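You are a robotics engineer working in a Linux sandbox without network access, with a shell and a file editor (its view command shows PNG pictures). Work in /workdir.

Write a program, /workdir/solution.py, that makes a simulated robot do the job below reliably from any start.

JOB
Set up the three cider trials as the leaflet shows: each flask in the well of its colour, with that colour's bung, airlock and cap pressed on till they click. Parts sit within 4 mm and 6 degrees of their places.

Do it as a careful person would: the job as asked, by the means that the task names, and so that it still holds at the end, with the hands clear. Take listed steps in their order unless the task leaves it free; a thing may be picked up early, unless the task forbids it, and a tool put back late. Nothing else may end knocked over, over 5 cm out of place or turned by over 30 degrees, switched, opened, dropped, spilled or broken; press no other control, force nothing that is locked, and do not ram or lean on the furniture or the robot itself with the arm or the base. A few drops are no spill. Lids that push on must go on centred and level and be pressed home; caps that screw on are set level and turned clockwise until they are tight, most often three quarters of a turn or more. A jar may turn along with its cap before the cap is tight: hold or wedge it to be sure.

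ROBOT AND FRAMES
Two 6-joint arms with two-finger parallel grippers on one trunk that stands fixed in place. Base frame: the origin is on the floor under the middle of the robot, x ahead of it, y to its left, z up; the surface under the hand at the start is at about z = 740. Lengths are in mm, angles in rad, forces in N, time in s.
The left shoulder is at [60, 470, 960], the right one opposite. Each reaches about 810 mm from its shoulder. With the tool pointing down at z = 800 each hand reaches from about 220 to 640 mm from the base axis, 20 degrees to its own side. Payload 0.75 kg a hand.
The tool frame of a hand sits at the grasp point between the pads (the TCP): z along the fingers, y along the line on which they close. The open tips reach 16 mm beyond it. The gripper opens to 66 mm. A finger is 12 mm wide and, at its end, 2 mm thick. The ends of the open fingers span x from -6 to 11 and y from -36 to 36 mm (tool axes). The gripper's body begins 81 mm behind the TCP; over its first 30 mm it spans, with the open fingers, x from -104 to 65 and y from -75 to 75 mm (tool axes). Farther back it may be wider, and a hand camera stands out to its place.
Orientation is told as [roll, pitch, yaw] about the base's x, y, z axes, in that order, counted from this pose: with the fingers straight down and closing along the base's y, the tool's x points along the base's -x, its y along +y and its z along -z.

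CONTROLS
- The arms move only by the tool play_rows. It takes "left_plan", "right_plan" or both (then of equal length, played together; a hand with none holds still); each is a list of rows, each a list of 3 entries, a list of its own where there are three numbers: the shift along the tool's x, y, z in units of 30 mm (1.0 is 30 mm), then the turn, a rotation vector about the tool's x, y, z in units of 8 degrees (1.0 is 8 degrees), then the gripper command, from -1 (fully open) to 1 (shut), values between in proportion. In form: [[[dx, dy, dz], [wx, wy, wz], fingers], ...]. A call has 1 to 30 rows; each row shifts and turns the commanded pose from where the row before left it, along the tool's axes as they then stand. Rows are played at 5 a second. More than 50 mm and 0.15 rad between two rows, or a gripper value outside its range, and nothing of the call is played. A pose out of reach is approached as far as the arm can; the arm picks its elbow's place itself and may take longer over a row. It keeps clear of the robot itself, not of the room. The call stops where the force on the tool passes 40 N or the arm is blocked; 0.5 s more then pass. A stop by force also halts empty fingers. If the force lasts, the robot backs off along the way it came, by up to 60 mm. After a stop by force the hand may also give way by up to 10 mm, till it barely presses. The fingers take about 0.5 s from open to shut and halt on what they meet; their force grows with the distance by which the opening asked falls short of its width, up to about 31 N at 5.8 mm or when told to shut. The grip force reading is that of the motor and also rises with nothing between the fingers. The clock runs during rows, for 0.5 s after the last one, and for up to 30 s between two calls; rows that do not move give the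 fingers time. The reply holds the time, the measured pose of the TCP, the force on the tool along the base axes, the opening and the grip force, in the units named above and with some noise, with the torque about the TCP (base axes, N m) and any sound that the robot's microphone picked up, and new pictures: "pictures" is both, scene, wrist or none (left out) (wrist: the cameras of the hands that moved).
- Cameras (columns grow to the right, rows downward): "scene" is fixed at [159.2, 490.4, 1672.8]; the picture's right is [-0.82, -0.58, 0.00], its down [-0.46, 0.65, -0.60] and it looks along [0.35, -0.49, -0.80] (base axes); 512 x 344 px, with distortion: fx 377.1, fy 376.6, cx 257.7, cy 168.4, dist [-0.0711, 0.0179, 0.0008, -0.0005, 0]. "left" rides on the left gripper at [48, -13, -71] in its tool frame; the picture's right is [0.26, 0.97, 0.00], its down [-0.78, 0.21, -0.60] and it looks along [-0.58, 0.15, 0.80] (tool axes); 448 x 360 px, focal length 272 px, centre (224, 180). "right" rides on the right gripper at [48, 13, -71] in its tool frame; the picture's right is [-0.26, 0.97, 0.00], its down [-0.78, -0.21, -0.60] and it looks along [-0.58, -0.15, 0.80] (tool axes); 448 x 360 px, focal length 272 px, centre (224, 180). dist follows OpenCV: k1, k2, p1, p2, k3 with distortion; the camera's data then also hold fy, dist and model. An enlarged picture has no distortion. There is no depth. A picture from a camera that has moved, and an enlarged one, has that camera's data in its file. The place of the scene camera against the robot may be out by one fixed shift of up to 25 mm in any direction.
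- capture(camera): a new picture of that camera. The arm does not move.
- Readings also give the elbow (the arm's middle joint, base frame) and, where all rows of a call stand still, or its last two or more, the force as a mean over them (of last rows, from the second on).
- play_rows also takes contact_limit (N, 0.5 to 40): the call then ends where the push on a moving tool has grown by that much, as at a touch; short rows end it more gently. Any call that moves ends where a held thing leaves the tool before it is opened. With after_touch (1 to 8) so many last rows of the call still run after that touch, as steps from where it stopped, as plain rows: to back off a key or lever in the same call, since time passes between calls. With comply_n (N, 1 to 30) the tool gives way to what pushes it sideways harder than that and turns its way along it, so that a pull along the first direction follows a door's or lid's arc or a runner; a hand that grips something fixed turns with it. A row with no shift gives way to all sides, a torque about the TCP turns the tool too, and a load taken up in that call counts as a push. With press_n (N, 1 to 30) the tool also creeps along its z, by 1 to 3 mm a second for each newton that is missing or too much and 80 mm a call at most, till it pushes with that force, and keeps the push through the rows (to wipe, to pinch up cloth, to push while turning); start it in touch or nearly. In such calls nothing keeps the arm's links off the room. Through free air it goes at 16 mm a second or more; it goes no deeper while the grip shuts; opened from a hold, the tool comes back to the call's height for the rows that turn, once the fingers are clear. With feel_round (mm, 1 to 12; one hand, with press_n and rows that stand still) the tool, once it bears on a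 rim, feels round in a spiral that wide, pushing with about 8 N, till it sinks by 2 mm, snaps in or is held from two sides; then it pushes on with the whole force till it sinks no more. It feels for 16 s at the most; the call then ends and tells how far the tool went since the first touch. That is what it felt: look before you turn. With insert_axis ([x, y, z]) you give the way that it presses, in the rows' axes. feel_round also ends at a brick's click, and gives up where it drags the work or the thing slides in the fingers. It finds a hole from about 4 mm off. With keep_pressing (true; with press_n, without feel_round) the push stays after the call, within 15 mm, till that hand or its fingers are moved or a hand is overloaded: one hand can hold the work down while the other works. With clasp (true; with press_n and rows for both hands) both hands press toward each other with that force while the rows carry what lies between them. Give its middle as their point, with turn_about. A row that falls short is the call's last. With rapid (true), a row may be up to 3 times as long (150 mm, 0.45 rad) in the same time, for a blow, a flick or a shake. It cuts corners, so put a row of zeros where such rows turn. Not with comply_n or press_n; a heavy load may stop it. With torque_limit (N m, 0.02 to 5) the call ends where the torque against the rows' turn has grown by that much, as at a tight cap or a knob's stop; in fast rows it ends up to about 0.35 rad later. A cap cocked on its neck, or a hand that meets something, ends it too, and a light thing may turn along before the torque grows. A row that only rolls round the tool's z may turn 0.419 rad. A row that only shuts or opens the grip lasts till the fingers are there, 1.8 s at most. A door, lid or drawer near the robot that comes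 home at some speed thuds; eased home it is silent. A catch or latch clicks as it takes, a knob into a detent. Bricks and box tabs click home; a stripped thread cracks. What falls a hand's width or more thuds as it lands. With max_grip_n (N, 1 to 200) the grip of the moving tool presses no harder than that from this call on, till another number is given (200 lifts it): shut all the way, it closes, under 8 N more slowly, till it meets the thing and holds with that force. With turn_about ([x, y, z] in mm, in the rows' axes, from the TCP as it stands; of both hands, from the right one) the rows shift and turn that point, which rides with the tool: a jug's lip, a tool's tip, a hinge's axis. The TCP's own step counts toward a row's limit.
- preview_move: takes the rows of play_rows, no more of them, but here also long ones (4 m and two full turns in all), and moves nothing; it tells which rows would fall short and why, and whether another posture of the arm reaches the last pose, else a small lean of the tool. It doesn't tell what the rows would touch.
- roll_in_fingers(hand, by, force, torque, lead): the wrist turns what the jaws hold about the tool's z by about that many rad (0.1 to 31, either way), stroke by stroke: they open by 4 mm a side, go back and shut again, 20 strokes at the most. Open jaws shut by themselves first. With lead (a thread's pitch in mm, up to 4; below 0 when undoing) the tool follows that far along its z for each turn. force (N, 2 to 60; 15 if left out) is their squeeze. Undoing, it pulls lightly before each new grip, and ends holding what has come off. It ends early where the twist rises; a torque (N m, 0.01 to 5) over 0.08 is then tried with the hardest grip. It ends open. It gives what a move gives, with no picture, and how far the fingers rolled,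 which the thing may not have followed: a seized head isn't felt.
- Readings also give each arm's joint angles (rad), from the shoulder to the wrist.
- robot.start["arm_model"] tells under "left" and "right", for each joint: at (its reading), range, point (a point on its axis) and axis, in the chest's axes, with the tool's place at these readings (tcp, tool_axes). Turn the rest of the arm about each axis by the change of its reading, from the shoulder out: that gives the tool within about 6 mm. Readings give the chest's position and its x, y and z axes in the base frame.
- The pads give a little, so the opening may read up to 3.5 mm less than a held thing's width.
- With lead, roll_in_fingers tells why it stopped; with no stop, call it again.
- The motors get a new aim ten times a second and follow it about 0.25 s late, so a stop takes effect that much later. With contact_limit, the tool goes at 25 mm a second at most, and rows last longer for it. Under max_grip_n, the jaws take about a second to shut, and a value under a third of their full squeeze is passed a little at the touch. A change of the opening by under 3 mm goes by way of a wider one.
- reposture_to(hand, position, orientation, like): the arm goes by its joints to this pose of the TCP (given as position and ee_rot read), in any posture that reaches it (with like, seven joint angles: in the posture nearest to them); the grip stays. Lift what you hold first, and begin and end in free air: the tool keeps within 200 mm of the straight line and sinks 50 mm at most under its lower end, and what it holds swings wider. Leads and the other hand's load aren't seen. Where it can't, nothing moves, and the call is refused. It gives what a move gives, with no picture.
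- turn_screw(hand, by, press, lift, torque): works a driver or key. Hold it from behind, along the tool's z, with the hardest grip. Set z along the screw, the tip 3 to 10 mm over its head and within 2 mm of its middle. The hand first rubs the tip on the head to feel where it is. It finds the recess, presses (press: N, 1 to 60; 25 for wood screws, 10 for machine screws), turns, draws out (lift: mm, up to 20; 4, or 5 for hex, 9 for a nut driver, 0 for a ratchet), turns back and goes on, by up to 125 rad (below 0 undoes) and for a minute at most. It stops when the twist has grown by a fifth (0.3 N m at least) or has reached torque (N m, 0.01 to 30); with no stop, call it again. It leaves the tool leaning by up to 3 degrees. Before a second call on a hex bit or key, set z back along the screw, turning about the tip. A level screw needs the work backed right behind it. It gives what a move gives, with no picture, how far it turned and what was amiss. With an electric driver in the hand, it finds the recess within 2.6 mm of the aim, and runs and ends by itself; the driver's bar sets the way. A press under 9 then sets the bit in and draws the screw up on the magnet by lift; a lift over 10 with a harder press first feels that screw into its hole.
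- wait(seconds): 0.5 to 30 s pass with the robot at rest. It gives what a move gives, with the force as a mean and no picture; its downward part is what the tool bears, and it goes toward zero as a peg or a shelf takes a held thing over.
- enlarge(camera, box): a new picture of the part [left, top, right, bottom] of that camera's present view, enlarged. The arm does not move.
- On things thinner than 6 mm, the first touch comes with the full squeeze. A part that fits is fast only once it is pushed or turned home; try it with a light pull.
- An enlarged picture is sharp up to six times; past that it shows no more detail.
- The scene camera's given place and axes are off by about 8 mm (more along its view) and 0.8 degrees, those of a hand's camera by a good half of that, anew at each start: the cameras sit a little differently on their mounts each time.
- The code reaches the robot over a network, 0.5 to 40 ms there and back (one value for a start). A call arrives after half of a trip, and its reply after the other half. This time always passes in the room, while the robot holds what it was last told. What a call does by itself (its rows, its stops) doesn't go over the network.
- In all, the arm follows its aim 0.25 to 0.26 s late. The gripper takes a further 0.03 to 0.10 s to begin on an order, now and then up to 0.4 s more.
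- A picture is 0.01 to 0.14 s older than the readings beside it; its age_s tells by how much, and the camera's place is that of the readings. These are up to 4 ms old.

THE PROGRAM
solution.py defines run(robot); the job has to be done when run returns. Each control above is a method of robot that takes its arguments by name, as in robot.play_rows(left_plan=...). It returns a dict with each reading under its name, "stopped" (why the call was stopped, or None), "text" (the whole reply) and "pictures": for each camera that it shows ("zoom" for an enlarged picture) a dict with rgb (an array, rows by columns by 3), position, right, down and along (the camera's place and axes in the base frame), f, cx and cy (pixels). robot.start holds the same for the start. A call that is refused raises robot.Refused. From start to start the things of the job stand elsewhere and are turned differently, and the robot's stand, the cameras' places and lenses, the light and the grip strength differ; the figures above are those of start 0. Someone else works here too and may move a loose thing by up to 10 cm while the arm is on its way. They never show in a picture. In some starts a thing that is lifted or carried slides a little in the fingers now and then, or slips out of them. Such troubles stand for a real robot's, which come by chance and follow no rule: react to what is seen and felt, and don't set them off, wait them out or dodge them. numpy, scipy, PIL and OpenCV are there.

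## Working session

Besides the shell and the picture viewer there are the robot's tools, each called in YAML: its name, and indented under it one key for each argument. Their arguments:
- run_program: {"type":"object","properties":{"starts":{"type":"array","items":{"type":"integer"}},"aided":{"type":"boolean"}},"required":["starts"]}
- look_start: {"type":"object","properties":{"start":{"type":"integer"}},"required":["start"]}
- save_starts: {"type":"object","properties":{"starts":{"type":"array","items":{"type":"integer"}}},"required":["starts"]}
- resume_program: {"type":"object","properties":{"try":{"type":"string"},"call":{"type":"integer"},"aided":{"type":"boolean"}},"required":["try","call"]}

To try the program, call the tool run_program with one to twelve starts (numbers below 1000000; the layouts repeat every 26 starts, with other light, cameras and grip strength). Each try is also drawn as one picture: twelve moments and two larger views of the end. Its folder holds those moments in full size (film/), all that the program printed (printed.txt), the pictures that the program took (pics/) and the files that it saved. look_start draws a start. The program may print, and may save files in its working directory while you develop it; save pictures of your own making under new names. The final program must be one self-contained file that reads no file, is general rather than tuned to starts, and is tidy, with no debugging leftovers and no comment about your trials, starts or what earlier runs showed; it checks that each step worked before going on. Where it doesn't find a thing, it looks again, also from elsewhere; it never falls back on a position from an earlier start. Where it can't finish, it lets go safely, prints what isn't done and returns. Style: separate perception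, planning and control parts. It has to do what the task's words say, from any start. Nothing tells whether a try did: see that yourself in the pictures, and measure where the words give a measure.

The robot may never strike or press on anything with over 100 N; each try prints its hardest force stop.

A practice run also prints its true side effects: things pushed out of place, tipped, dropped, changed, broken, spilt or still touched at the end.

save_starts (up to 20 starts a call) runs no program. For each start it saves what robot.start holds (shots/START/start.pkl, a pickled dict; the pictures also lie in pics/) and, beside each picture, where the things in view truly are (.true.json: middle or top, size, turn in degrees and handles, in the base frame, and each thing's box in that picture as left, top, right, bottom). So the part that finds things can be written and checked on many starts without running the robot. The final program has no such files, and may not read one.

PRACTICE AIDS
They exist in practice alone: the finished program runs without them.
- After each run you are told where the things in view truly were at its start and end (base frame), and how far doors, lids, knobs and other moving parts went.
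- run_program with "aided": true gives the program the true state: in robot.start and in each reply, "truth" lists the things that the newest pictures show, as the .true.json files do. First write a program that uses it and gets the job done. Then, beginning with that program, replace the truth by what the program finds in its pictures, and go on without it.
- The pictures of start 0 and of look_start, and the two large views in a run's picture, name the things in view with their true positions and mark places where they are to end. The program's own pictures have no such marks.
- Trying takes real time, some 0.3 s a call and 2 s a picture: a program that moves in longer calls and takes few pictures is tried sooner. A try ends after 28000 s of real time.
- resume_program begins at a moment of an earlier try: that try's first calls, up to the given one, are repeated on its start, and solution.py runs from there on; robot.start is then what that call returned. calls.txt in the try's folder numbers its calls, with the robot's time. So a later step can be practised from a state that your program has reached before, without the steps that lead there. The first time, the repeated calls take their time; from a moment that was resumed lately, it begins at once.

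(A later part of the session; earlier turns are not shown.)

View /workdir/dev/m0.png

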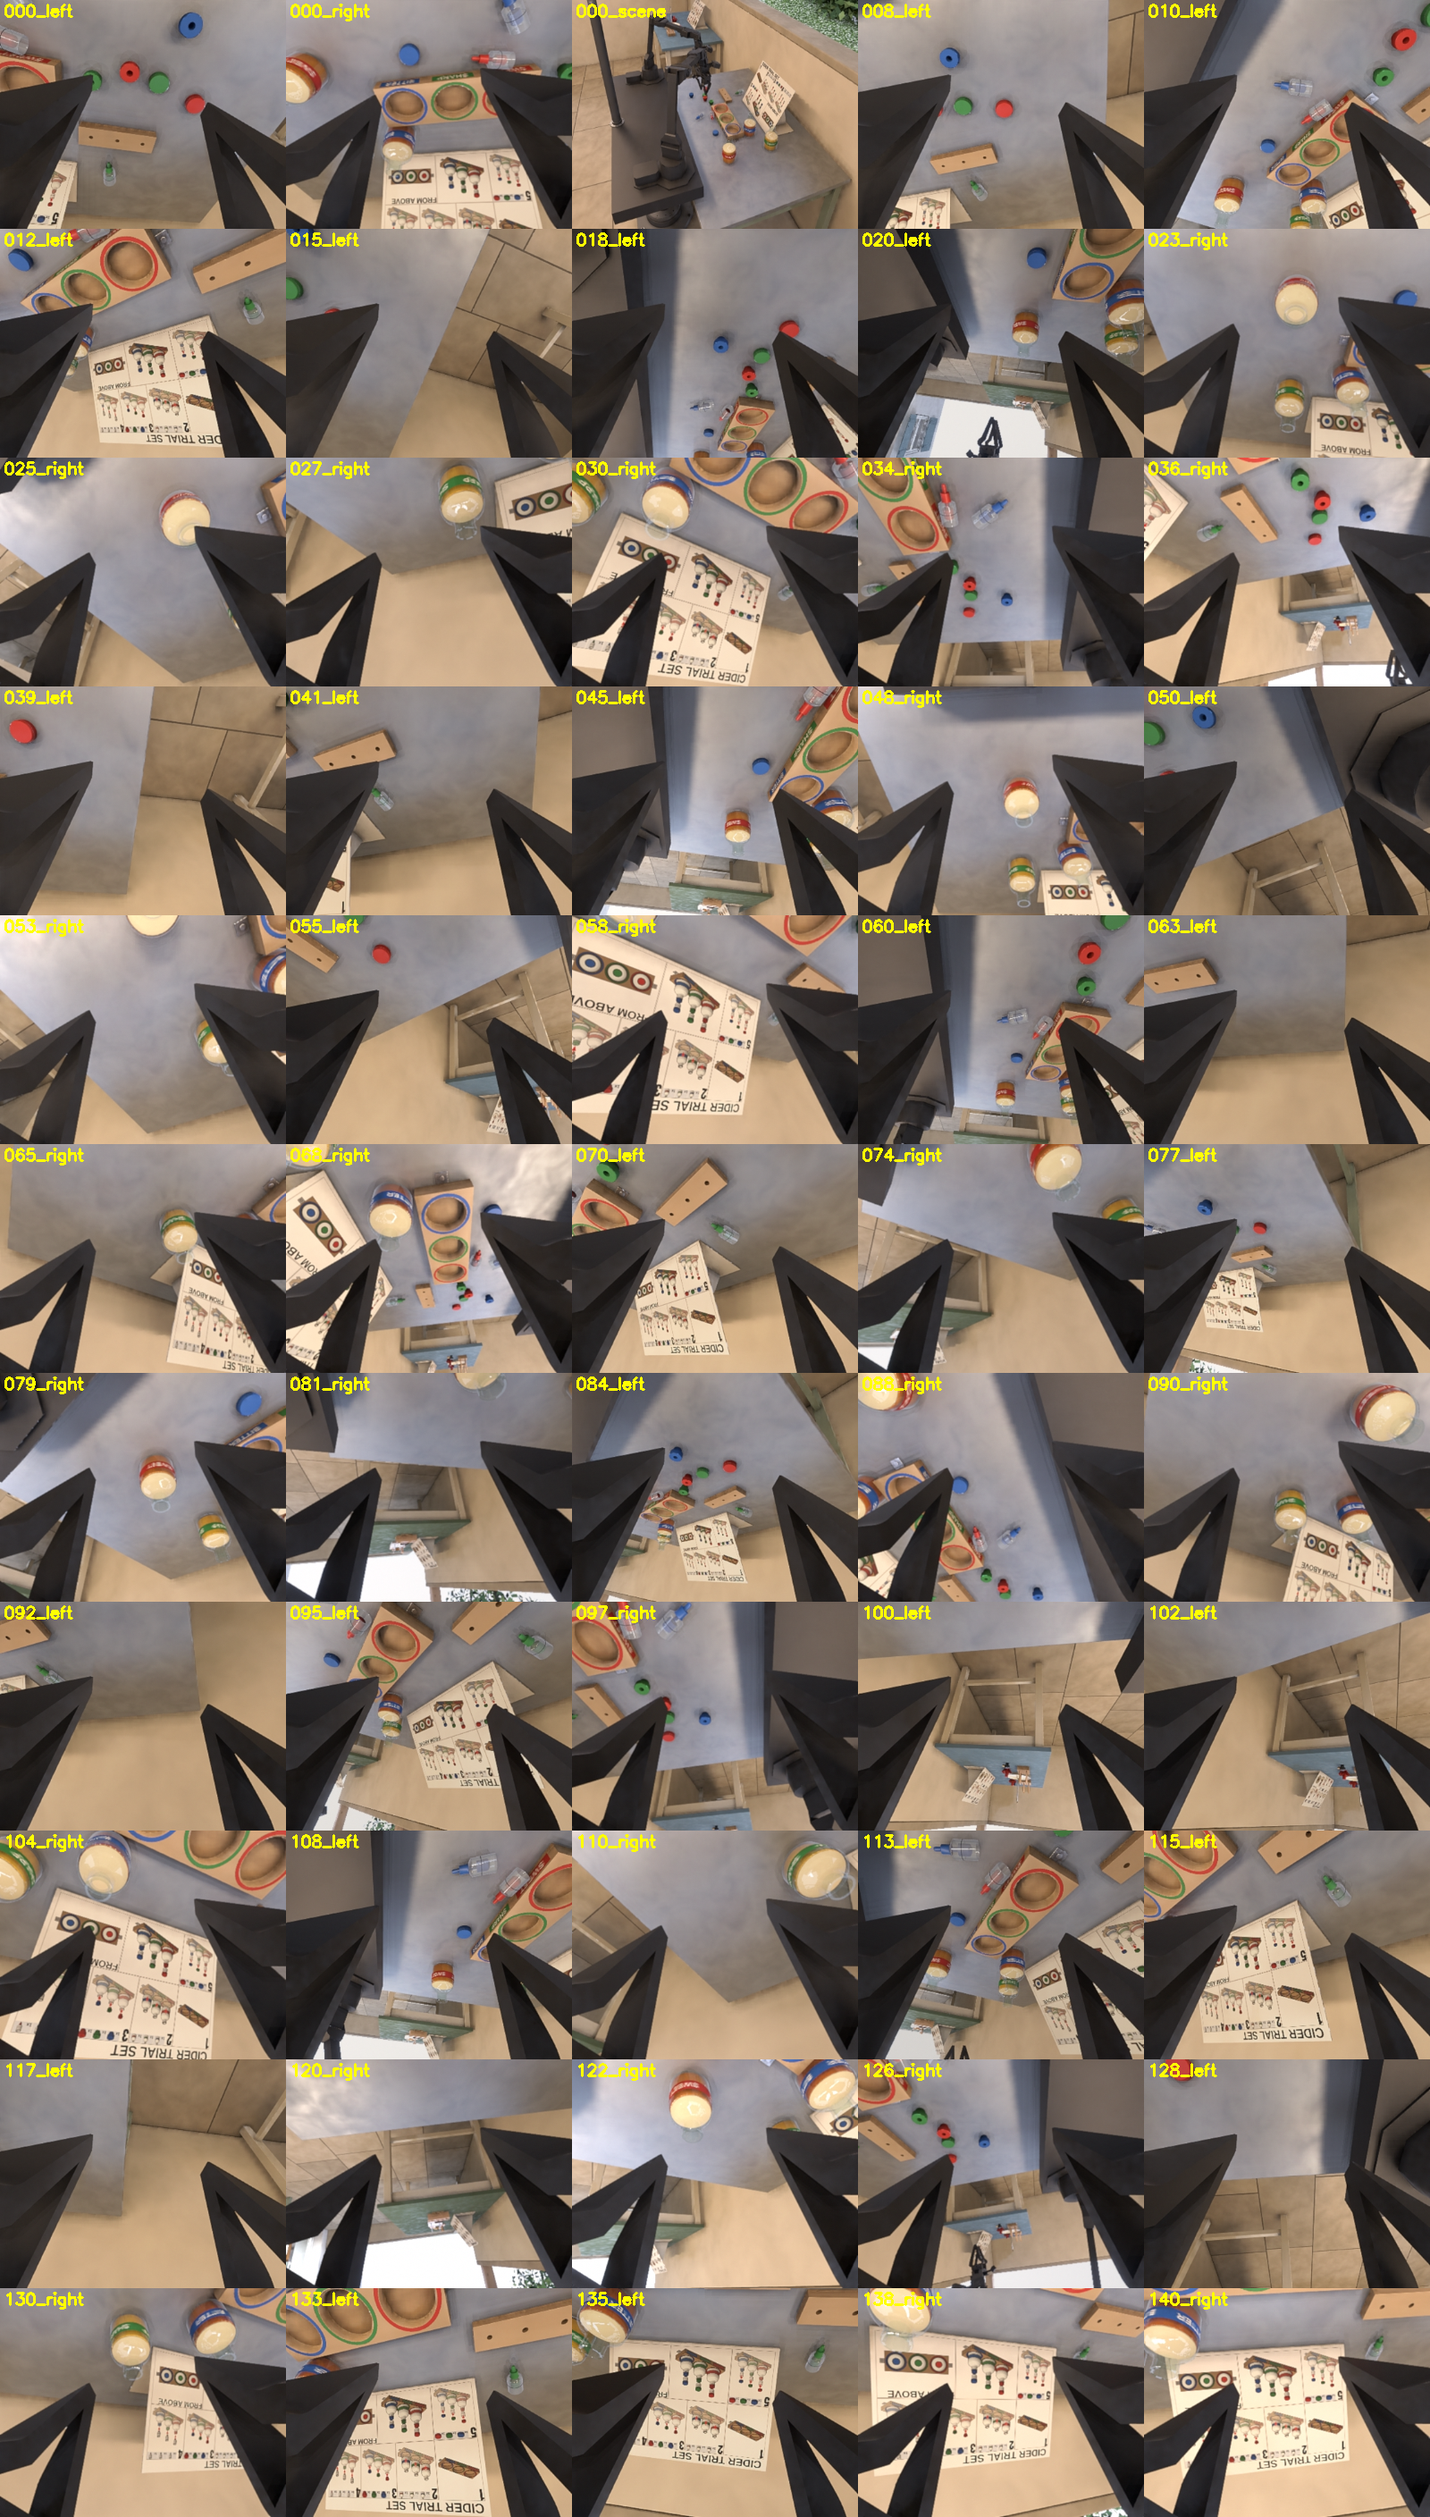

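```bash
cd /workdir && cat src/b_perception.py
```

```text
# ======================================================================================
# Perception
# ======================================================================================

class Lens:
    """How a camera's view maps to its picture."""

    def __init__(self, data):
        self.focal, self.centre = data["f"], np.array([data["cx"], data["cy"]])
        self.size = np.array(data["rgb"].shape[1::-1])

    def project(self, camera, points):
        local = (points - camera[:3, 3]) @ camera[:3, :3]
        return self.centre + self.focal * local[..., :2] / np.maximum(local[..., 2:], 1.0)

    def rays(self, camera, pixels):
        flat = (np.atleast_2d(pixels) - self.centre) / self.focal
        return np.column_stack([flat, np.ones(len(flat))]) @ camera[:3, :3].T

    def on_plane(self, camera, pixel, z):
        """Where the pixel's ray meets the level plane, or None."""
        ray = self.rays(camera, pixel)[0]
        length = (z - camera[2, 3]) / min(ray[2], -1e-6)
        return camera[:3, 3] + ray * length if 0 < length < 1200 else None

    def contains(self, pixels, border=3):
        return np.all((pixels > border) & (pixels < self.size - border), axis=-1)


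class Picture(Lens):
    """A hand camera's picture, with the arms' states when it was taken."""

    def __init__(self, hand, data, states):
        super().__init__(data)
        self.hand, self.states, self.rgb = hand, states, data["rgb"]

    def sort_colours(self, gains):
        """Makes a mask and a map of strength for each colour, and paler masks for glare and lettered labels."""
        smooth = cv2.GaussianBlur((self.rgb * (gains / np.float32(255))).astype(np.float32), (0, 0), 0.6)
        hue, saturation, self.value = cv2.split(cv2.cvtColor(smooth, cv2.COLOR_RGB2HSV))

        def mask(first_hue, last_hue, least_saturation):
            in_range = (hue - first_hue) % 360 < (last_hue - first_hue) % 360
            return (in_range & (saturation > least_saturation) & (self.value > 0.1)).astype(np.uint8)

        self.washed_out = (self.rgb[..., :2].min(axis=-1) > 245).astype(np.uint8)
        self.masks = {"red": mask(340, 13, 0.38), "green": mask(80, 165, 0.22), "blue": mask(200, 245, 0.36),
                      "wood": mask(18, 44, 0.26), "foam": mask(28, 75, 0.1) | self.washed_out}
        self.pale = {"red": mask(320, 13, 0.2), "green": mask(72, 175, 0.12), "blue": mask(195, 290, 0.2)}
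        self.labels = {name: pale & cv2.dilate(self.masks[name], np.ones((21, 21))) for name, pale in self.pale.items()}
        r, g, b = cv2.split(smooth)
        self.strength = {"red": r - 2 * g + b, "green": 2 * g - r - b, "blue": b - (r + g) / 2, "wood": r - b}


def sample(image, pixels):
    return ndimage.map_coordinates(image, [pixels[..., 1] - 0.5, pixels[..., 0] - 0.5],
                                   order=1, mode="nearest", output=np.float32)


def white_balance(images):
    """Gains that make the table grey."""
    pixels = np.vstack([image[::4, ::4].reshape(-1, 3) for image in images]).astype(np.float32)
    top = pixels.max(axis=1)
    grey = np.median(pixels[(np.ptp(pixels, axis=1) < 0.25 * top) & (top > 80) & (top < 245)], axis=0)
    return np.nan_to_num(grey.mean() / grey, nan=1.0)


def find_edges(mask, strength, pixels, normals, reach):
    """How far along each outward normal the mask ends, and whether it does so within reach."""
    steps = np.arange(-reach - 2, reach + 2.01, 0.5)
    lines = pixels[:, None] + normals[:, None] * steps[None, :, None]
    inside = sample(mask, lines) > 0.5
    leaves = (inside[:, :-1] & ~inside[:, 1:])[:, 4:-4]
    nearest = np.where(leaves, np.abs(steps[4:-5] + 0.25), np.inf).argmin(axis=1) + 4
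    window = nearest[:, None] + np.arange(-4, 5)
    fall = np.take_along_axis(-np.diff(sample(strength, lines), axis=1), window, axis=1)
    weight = np.maximum(fall, 0) ** 2 + 1e-9
    return (weight * (steps[window] + 0.25)).sum(axis=1) / weight.sum(axis=1), leaves.any(axis=1)


def polygon_normals(polygon):
    """Outward normals of a convex polygon's sides."""
    sides = np.roll(polygon, -1, axis=0) - polygon
    normals = np.column_stack([sides[:, 1], -sides[:, 0]])
    normals /= np.linalg.norm(normals, axis=1, keepdims=True) + 1e-9
    return normals * np.sign((normals * (polygon - polygon.mean(axis=0))).sum())


def hull_order(pixels):
    return cv2.convexHull(pixels.astype(np.float32), returnPoints=False)[:, 0]


def covered(hull_pixels, pixels, margin):
    """Which pixels lie within the margin of the convex hull of the others."""
    polygon = hull_pixels[hull_order(hull_pixels)]
    normals = polygon_normals(polygon)
    return (pixels @ normals.T - (polygon * normals).sum(axis=1)).max(axis=1) < margin


def silhouette(sections, project):
    """Points on the outline of a union of convex sections, with its normals in the picture."""
    images = [project(section) for section in sections]
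    all_points, all_normals = [], []
    for section, image in zip(sections, images):
        order = hull_order(image)
        corners, polygon = section[order], image[order]
        lengths = np.linalg.norm(np.roll(polygon, -1, axis=0) - polygon, axis=1) + 1e-9
        run = np.concatenate([[0], np.cumsum(lengths)])
        stations = np.linspace(0, run[-1], int(np.clip(run[-1] / 2, 16, 64)), endpoint=False)
        side = np.searchsorted(run, stations, "right") - 1
        share = ((stations - run[side]) / lengths[side])[:, None]
        points = corners[side] * (1 - share) + np.roll(corners, -1, axis=0)[side] * share
        free = np.ones(len(points), bool)
        for neighbour in images:
            if neighbour is not image:
                free &= ~covered(neighbour, project(points), 0.7)
        all_points.append(points[free])
        all_normals.append(polygon_normals(polygon)[side][free])
    return np.vstack(all_points), np.vstack(all_normals)


def ring_outline(project):
    """Both edges of a well's painted ring."""
    inner, outer = (circle(radius, 0, 40) for radius in RING_RADII)
    normals = [polygon_normals(project(edge)) for edge in (inner, outer)]
    normals = [n + np.roll(n, 1, axis=0) for n in normals]
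    normals = np.vstack([-normals[0], normals[1]])
    return np.vstack([inner, outer]), normals / (np.linalg.norm(normals, axis=1, keepdims=True) + 1e-9)


def band_outline(project, eye):
    """The edges of that side of a flask's label which faces the eye."""
    half = np.arccos(min(BAND_RADIUS / max(norm(eye[:2]), 1.0), 0.99))
    low, high = BAND_HEIGHTS

    def on_band(angle, z):
        angle, z = np.broadcast_arrays(azimuth_of(eye) + angle, z)
        return np.column_stack([BAND_RADIUS * np.cos(angle), BAND_RADIUS * np.sin(angle), z])

    arc, post = np.linspace(-0.85, 0.85, 24) * half, np.linspace(low + 3, high - 3, 7)
    edges = [(on_band(arc, z), on_band(arc + 0.02, z), on_band(arc, (low + high) / 2)) for z in (low, high)]
    edges += [(on_band(a, post), on_band(a, post + 1), on_band(a * 0.7, post)) for a in (-half, half)]
    points, ahead, inward = (np.vstack(part) for part in zip(*edges))
    along = project(ahead) - project(points)
    normals = np.column_stack([along[:, 1], -along[:, 0]]) / (np.linalg.norm(along, axis=1)[:, None] + 1e-9)
    return points, normals * np.sign((normals * (project(points) - project(inward))).sum(axis=1))[:, None]


def airlock_outline(project, eye):
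    """Stem and collar, and which of their points the clear cup leaves bare. Seen from the cup's open end,
    the outline is rather that of the bell inside."""
    airlock, (radius, top) = SHAPES["airlock"], CUP[-1]
    points, normals = silhouette(airlock.marks, project)
    bare = ~airlock.body[-1].hides(eye, points, 0.3)
    if eye[2] > top + 20:
        bell, bell_normals = silhouette([revolved(BELL, 36)], project)
        at_mouth = bell + (eye - bell) * (top - bell[:, 2:]) / (eye[2] - bell[:, 2:])
        seen = np.linalg.norm(at_mouth[:, :2], axis=1) < radius - 1.5
        if seen.mean() > 0.25:
            return np.vstack([points[bare], bell[seen]]), np.vstack([normals[bare], bell_normals[seen]]), True
    return points, normals, bare


@dataclass
class Scene:
    """What can keep a thing's outline from being seen: solids, and parts of its own colour."""
    solids: list
    same_colour: list = field(default_factory=list)


def outline(kind, pose, picture, camera, scene):
    """The outline of a thing's coloured parts: local points, normals, and which are in sight."""
    def project(local):
        return picture.project(camera, transform(pose, local))

    eye, bare = transform(inverse(pose), camera[:3, 3]), True
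    if kind == "well":
        points, normals = ring_outline(project)
    elif kind == "flask":
        points, normals = band_outline(project, eye)
        bare = np.arctan2(eye[2] - BAND_HEIGHTS[0], norm(eye[:2]) - BAND_RADIUS) < 68 * DEG
    elif kind == "airlock":
        points, normals, bare = airlock_outline(project, eye)
    else:
        points, normals = silhouette(SHAPES[kind].marks, project)
    pixels, placed = project(points), transform(pose, points)
    in_sight = bare & picture.contains(pixels) & ((placed - camera[:3, 3]) @ camera[:3, 2] > 20)
    ray = placed.mean(axis=0) - camera[:3, 3]
    spread = np.linalg.norm(points - points.mean(axis=0), axis=1).max()
    for solid in scene.solids:
        towards = solid.centre - camera[:3, 3]
        if norm(towards - ray * np.clip(towards @ ray / (ray @ ray), 0, 1)) < solid.radius + spread + 2:
            in_sight &= ~solid.hides(camera[:3, 3], placed, 0.5)
    for mark in scene.same_colour:
        if np.all((mark - camera[:3, 3]) @ camera[:3, 2] > 20):
            in_sight &= ~covered(picture.project(camera, mark), pixels, 2.0)
    return points, normals, in_sight


def nudged(pose, change):
    """The pose shifted in its parent's frame and tipped about its own x and y."""
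    return make_pose(pose[:3, 3] + change[:3], pose[:3, :3] @ rotation([change[3], change[4], 0]))


# The share of an outline that must lie on edges: for a thing that is expected there, and for a new find.
MATCH_TO_TRACK = {"flask": 0.5, "stand": 0.6, "well": 0.7, "bung": 0.62, "airlock": 0.68, "cap": 0.58}
MATCH_TO_FIND = {"flask": 0.6, "stand": 0.7, "well": 0.8, "bung": 0.8, "airlock": 0.8, "cap": 0.8}


@dataclass
class Sighting:
    """A shape fitted to a picture, with the edges that bear it out."""
    kind: str
    colour: str
    pose: np.ndarray
    points: np.ndarray
    normals: np.ndarray
    edges: np.ndarray
    scale: float
    swelling: float
    in_sight: float
    match: float
    vividness: float

    @property
    def clear(self):
        return self.in_sight > 0.85 and self.scale > 1.3

    @property
    def tumbled(self):
        return self.pose[2, 2] < (-0.7 if self.kind in ("airlock", "stand") else 0.7)

    @property
    def may_be_toppled(self):
        """A bung topples at a touch, and much of its outline then still suits one that stands."""
        return self.kind == "bung" and self.clear and self.match < 0.92

    @property
    def convincing(self):
        flawless = self.match > 0.95 and self.kind in ("bung", "cap")
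        return (self.match > MATCH_TO_FIND[self.kind] and self.in_sight > (0.35 if flawless else 0.5)
                and abs(self.swelling) < 0.8 + 0.6 * self.scale and (self.clear or not self.tumbled))

    @property
    def score(self):
        return self.match + 0.25 * self.in_sight + self.vividness - 0.04 * self.tumbled


def fit_outline(kind, colour, guess, spread, reach, picture, camera, scene):
    """Moves the guess, within about its spread, till its outline lies on the picture's edges."""
    middle = transform(guess, SHAPES[kind].marks[-1].mean(axis=0))
    depth = (middle - camera[:3, 3]) @ camera[:3, 2]
    if depth < 40:
        return None
    scale = picture.focal / depth
    mask = picture.labels[colour] if kind == "flask" else picture.masks[colour]
    if kind in ("flask", "stand"):
        mask = cv2.morphologyEx(mask, cv2.MORPH_CLOSE, np.ones((int(3 * scale) * 2 + 3,) * 2, np.uint8))
    tolerance = max(1.3, (1.6 if kind in ("flask", "stand") else 0.9) * scale)
    reaches = np.geomspace(max(reach * scale, 2 * tolerance), 1.5 * tolerance, 6)
    change, spread = np.zeros(6), np.append(spread, 0.6 + 0.3 * scale)
    for step, span in enumerate([*reaches, tolerance]):
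        pose = nudged(guess, change)
        points, normals, in_sight = outline(kind, pose, picture, camera, scene)
        if in_sight.sum() < 8:
            return None
        points, normals = points[in_sight], normals[in_sight]
        pixels = picture.project(camera, transform(pose, points))
        where = picture.strength[colour], pixels + normals * change[5], normals, span
        offsets, found = find_edges(mask, *where)
        if kind in ("bung", "cap"):
            pale_offsets, pale_found = find_edges(picture.pale[colour], *where)
            offsets, found = np.where(found, offsets, pale_offsets), found | pale_found
        if found.sum() < 8:
            return None
        if step == len(reaches):
            break
        slopes = np.column_stack([
            ((picture.project(camera, transform(nudged(guess, change + d), points)) - pixels)
             * normals).sum(axis=1) / d.sum() for d in np.diag([0.1, 0.1, 0.1, 1e-3, 1e-3, 0])[:5]]
            + [np.ones(len(points))])
        weights = found / (1 + (offsets / (0.5 * span)) ** 2) * 24 / len(points) / (0.2 * span) ** 2
        normal = slopes.T @ (slopes * weights[:, None]) + np.diag(spread ** -2.0)
        change += np.linalg.solve(normal, slopes.T @ (weights * offsets) - change / spread ** 2)
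    found &= np.abs(offsets) < tolerance
    edges = pixels + normals * (offsets + change[5])[:, None]
    vividness = sample(picture.strength[colour], edges - normals * 2.5 * scale).mean()
    return Sighting(kind, colour, pose, points[found], normals[found], edges[found],
                    scale, change[5], in_sight.mean(), found.mean(), vividness)


def shows_colour(kind, colour, pose, picture, camera, scene):
    """Whether the picture has a part's colour just inside most of the outline that it would have."""
    points, normals, in_sight = outline(kind, pose, picture, camera, scene)
    inside = picture.project(camera, transform(pose, points)) - 3 * normals
    return sample(picture.pale[colour], inside[in_sight]).mean() > 0.75


def end_looks_right(sighting, picture, camera, strictly):
    """Whether that end of a bung or cap which faces the camera is holed, plain or hollow, as it should be.

    None if the view is too flat to tell. Only if taken strictly is a cap's top checked for being hollow.
    """
    slant = angle_between(sighting.pose[:3, 2], camera[:3, 3] - sighting.pose[:3, 3])
    if abs(slant - 90 * DEG) < 22 * DEG:
        return None
    on_top = slant < 90 * DEG

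    def shades(*radii):
        rings = revolved([(radius, SHAPES[sighting.kind].height * on_top) for radius in radii])
        return sample(picture.value, picture.project(camera, transform(sighting.pose, rings)))

    holed = np.percentile(shades(1, 3), 25) < 0.8 * np.median(shades(11 if on_top else 7.5))
    darkest, brightest = np.percentile(shades(7.5, 10, 12, 14), [10, 90])
    hollow = darkest < 0.7 * brightest
    if sighting.kind == "bung":
        return bool(holed)
    return bool(not (holed or strictly and hollow) if on_top else hollow)


def shows_foam(sighting, picture, camera):
    """Whether the foam on the cider is where a sighted flask would have it."""
    pixels = picture.project(camera, transform(sighting.pose, revolved([(14, FOAM_HEIGHT), (28, FOAM_HEIGHT)])))
    return (sample(picture.masks["foam"], pixels) * picture.contains(pixels)).mean() > 0.45


def foam_is_elsewhere(pose, picture, camera):
    """Whether a picture from close above a flask in that pose lacks the rim of its foam, and not for glare."""
    inner, outer = (picture.project(camera, transform(pose, circle(radius, FOAM_HEIGHT, 72))) for radius in (27, 46))
    framed = picture.contains(inner) & picture.contains(outer)
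    if framed.sum() < 8:
        return False
    inner, outer = inner[framed], outer[framed]
    within, without = (np.column_stack([sample(plane, ring) for plane in cv2.split(picture.rgb)])
                       for ring in (inner, outer))
    differs = np.linalg.norm(without - np.median(within, axis=0), axis=1) > 30
    return np.mean(np.maximum(sample(picture.masks["foam"], inner) * differs, sample(picture.washed_out, inner))) < 0.4


def resting_spread(pose, across, height, tilt):
    return np.array([across, across, height, tilt, 0.5 if is_lying(pose) else tilt])


def on_table(position):
    return all(low < value < high for value, (low, high) in zip(position, TABLE_AREA))


def template_guesses(kind, mask, picture, camera):
    """Places where the mask, seen from above, looks most like a well's ring or like the stand."""
    cell = 3.0
    xs, ys = (np.arange(low, high, cell) for low, high in TABLE_AREA)
    z = TABLE + {"well": RACK_HEIGHT, "stand": 17}[kind]
    grid = np.stack(np.meshgrid(xs, ys, [z], indexing="ij"), axis=-1)[:, :, 0]
    pixels = picture.project(camera, grid)
    above = sample(mask, pixels) * picture.contains(pixels)
    u, v = np.mgrid[-36:37, -36:37] * cell
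    guesses = []
    for azimuth in np.arange(0, np.pi, 10 * DEG) if kind == "stand" else [0.0]:
        if kind == "stand":
            c, s = np.cos(azimuth), np.sin(azimuth)
            beyond = np.maximum(np.abs(u * c + v * s) - 85, np.abs(v * c - u * s) - 26)
        else:
            beyond = np.abs(np.hypot(u, v) - np.mean(RING_RADII)) - 4
        core, surround = beyond < 0, (beyond > 6) & (beyond < 18)
        response = cv2.filter2D(above, -1, (core / core.sum() - surround / surround.sum()).astype(np.float32))
        i, j = np.unravel_index(response.argmax(), response.shape)
        guesses.append((response[i, j], resting_pose(kind, (xs[i], ys[j]), azimuth)))
    strength, pose = max(guesses, key=lambda guess: guess[0])
    return [pose] if strength > (0.5 if kind == "stand" else 0.15) else []


def patches(mask, picture, camera, height, least, most):
    """The mask's patches whose area (mm2) at that height is within bounds: their pixels, place and scale."""
    _, labels, stats, centroids = cv2.connectedComponentsWithStats(mask)
    for label in np.nonzero(stats[1:, cv2.CC_STAT_AREA] >= 20)[0] + 1:
        spot = picture.on_plane(camera, centroids[label] + 0.5, height)
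        if spot is not None and on_table(spot):
            scale = picture.focal / ((spot - camera[:3, 3]) @ camera[:3, 2])
            if least < stats[label, cv2.CC_STAT_AREA] / scale ** 2 < most:
                yield (labels == label).astype(np.uint8), spot, scale


def flask_guesses(floor, mask, picture, camera):
    """Places on a level floor where a flask's label could explain a patch of the mask."""
    mask = cv2.morphologyEx(mask, cv2.MORPH_CLOSE, np.ones((5, 5), np.uint8))
    return [resting_pose("flask", spot + turn_z(azimuth_of(spot - camera[:3, 3])) @ [28, side, 0], floor=floor)
            for _, spot, _ in patches(mask, picture, camera, floor + np.mean(BAND_HEIGHTS), 200, 4000)
            for side in (0, -22, 22)]


def part_guesses(kind, tilts, floor, mask, picture, camera):
    """Poses on a level floor in which a part could explain the thickest places of the mask's patches."""
    middle = UP * {"bung": 22, "airlock": 21, "cap": 11}[kind]
    least_area, thinnest, directions = (70, 3, 16) if kind == "airlock" else (350, 7, 8)
    resting = [(resting_pose(kind, (0, 0), azimuth, floor, tilt), middle)
               for tilt in tilts for azimuth in azimuths_for(tilt, directions)]
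    standing = [(make_pose(UP * (floor + 4)), UP * z) for z in (20, 61) if kind == "airlock" and floor == TABLE]
    guesses = []
    for patch, _, scale in patches(mask, picture, camera, floor + 16, least_area, 3000):
        depth = cv2.distanceTransform(patch, cv2.DIST_L2, 5) / scale
        for _ in range(3):
            row, column = np.unravel_index(depth.argmax(), depth.shape)
            thickness = depth.max()
            if thickness < thinnest:
                break
            for pose, point in resting * int(kind != "airlock" or thickness < 13) + standing * int(thickness < 17):
                spot = picture.on_plane(camera, [column + 0.5, row + 0.5], transform(pose, point)[2])
                if spot is not None:
                    guesses.append(shifted(pose, spot - transform(pose, point)))
            cv2.circle(depth, (int(column), int(row)), int(max(24, 1.6 * thickness) * scale), 0, -1)
    return guesses


def finger_edges(darkest, picture, mount, reach):
    """Outline points of the open fingertips in the tool frame, their normals and their edges."""
    points, normals = [], []
    for frame in finger_frames(picture.states[picture.hand].opening):
        tip, tip_normals = silhouette([transform(frame, FINGER_END)], lambda p: picture.project(mount, p))
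        near_end = tip[:, 2] > -14
        points.append(tip[near_end])
        normals.append(tip_normals[near_end])
    points, normals = np.vstack(points), np.vstack(normals)
    pixels = picture.project(mount, points)
    level = cv2.threshold((darkest * 255).clip(0, 255).astype(np.uint8), 0, 255, cv2.THRESH_OTSU)[0] / 255
    offsets, found = find_edges((darkest < level).astype(np.uint8), -darkest, pixels, normals, reach)
    found &= picture.contains(pixels)
    return points[found], normals[found], (pixels + normals * offsets[:, None])[found]


def triangulate(shots):
    """Points in space from the features that pairs of pictures share; shots are (picture, camera)."""
    sift, matcher = cv2.SIFT_create(), cv2.BFMatcher()
    features = []
    for picture, camera in shots:
        keys, descriptors = sift.detectAndCompute(cv2.cvtColor(picture.rgb, cv2.COLOR_RGB2GRAY), None)
        if len(keys) > 10:
            rays = picture.rays(camera, np.array([key.pt for key in keys]) + 0.5)
            features.append((camera[:3, 3], rays / np.linalg.norm(rays, axis=1, keepdims=True), descriptors))
    points = []
    for (eye_a, rays_a, seen_a), (eye_b, rays_b, seen_b) in itertools.combinations(features, 2):
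        for best, second in matcher.knnMatch(seen_a, seen_b, k=2):
            a, b = rays_a[best.queryIdx], rays_b[best.trainIdx]
            if best.distance < 0.8 * second.distance and a @ b < np.cos(8 * DEG):
                lengths = np.linalg.solve([[1, -a @ b], [a @ b, -1]], [(eye_b - eye_a) @ a, (eye_b - eye_a) @ b])
                ends = eye_a + a * lengths[0], eye_b + b * lengths[1]
                if lengths.min() > 120 and norm(ends[0] - ends[1]) < 5:
                    points.append(np.mean(ends, axis=0))
    return np.reshape(points, (-1, 3))


def find_leaflet(points, rack):
    """The leaning sheet on which most of the raised points behind the rack lie, as a solid, or None."""
    raised = (points[:, 2] > TABLE + 15) & (points[:, 2] < TABLE + LEAFLET_HEIGHT)
    points = points[raised & (points[:, 0] > rack[0] + RACK_REACH + 25)]
    if len(points) < 15:
        return None
    fits = []
    for yaw in np.arange(-35, 35.1, 0.5) * DEG:
        local = points @ turn_z(yaw)
        feet = local[:, 0] - (local[:, 2] - TABLE) * np.tan(LEAFLET_LEAN)
        votes = np.exp(-0.5 * ((feet[:, None] - feet) / 4) ** 2)
        on_sheet = votes[votes.sum(axis=1).argmax()] > 0.2
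        fits.append((votes.sum(axis=1).max(), yaw, np.median(feet[on_sheet]), local[on_sheet, 1]))
    strength, yaw, foot, along = max(fits, key=lambda fit: fit[0])
    if strength < 12:
        return None
    within = (along > along[:, None] - 5) & (along < along[:, None] + LEAFLET_WIDTH - 15)
    first, last = np.percentile(along[within[within.sum(axis=1).argmax()]], [2, 98])
    sides = (min(last + 15 - LEAFLET_WIDTH, first - 15), max(first - 15 + LEAFLET_WIDTH, last + 15))
    top = box((foot + LEAFLET_HEIGHT * np.tan(LEAFLET_LEAN),), sides, (TABLE + LEAFLET_HEIGHT,))
    return Solid(np.vstack([box((foot, foot + LEAFLET_DEPTH), sides, (TABLE,)), top]) @ turn_z(yaw).T)
```

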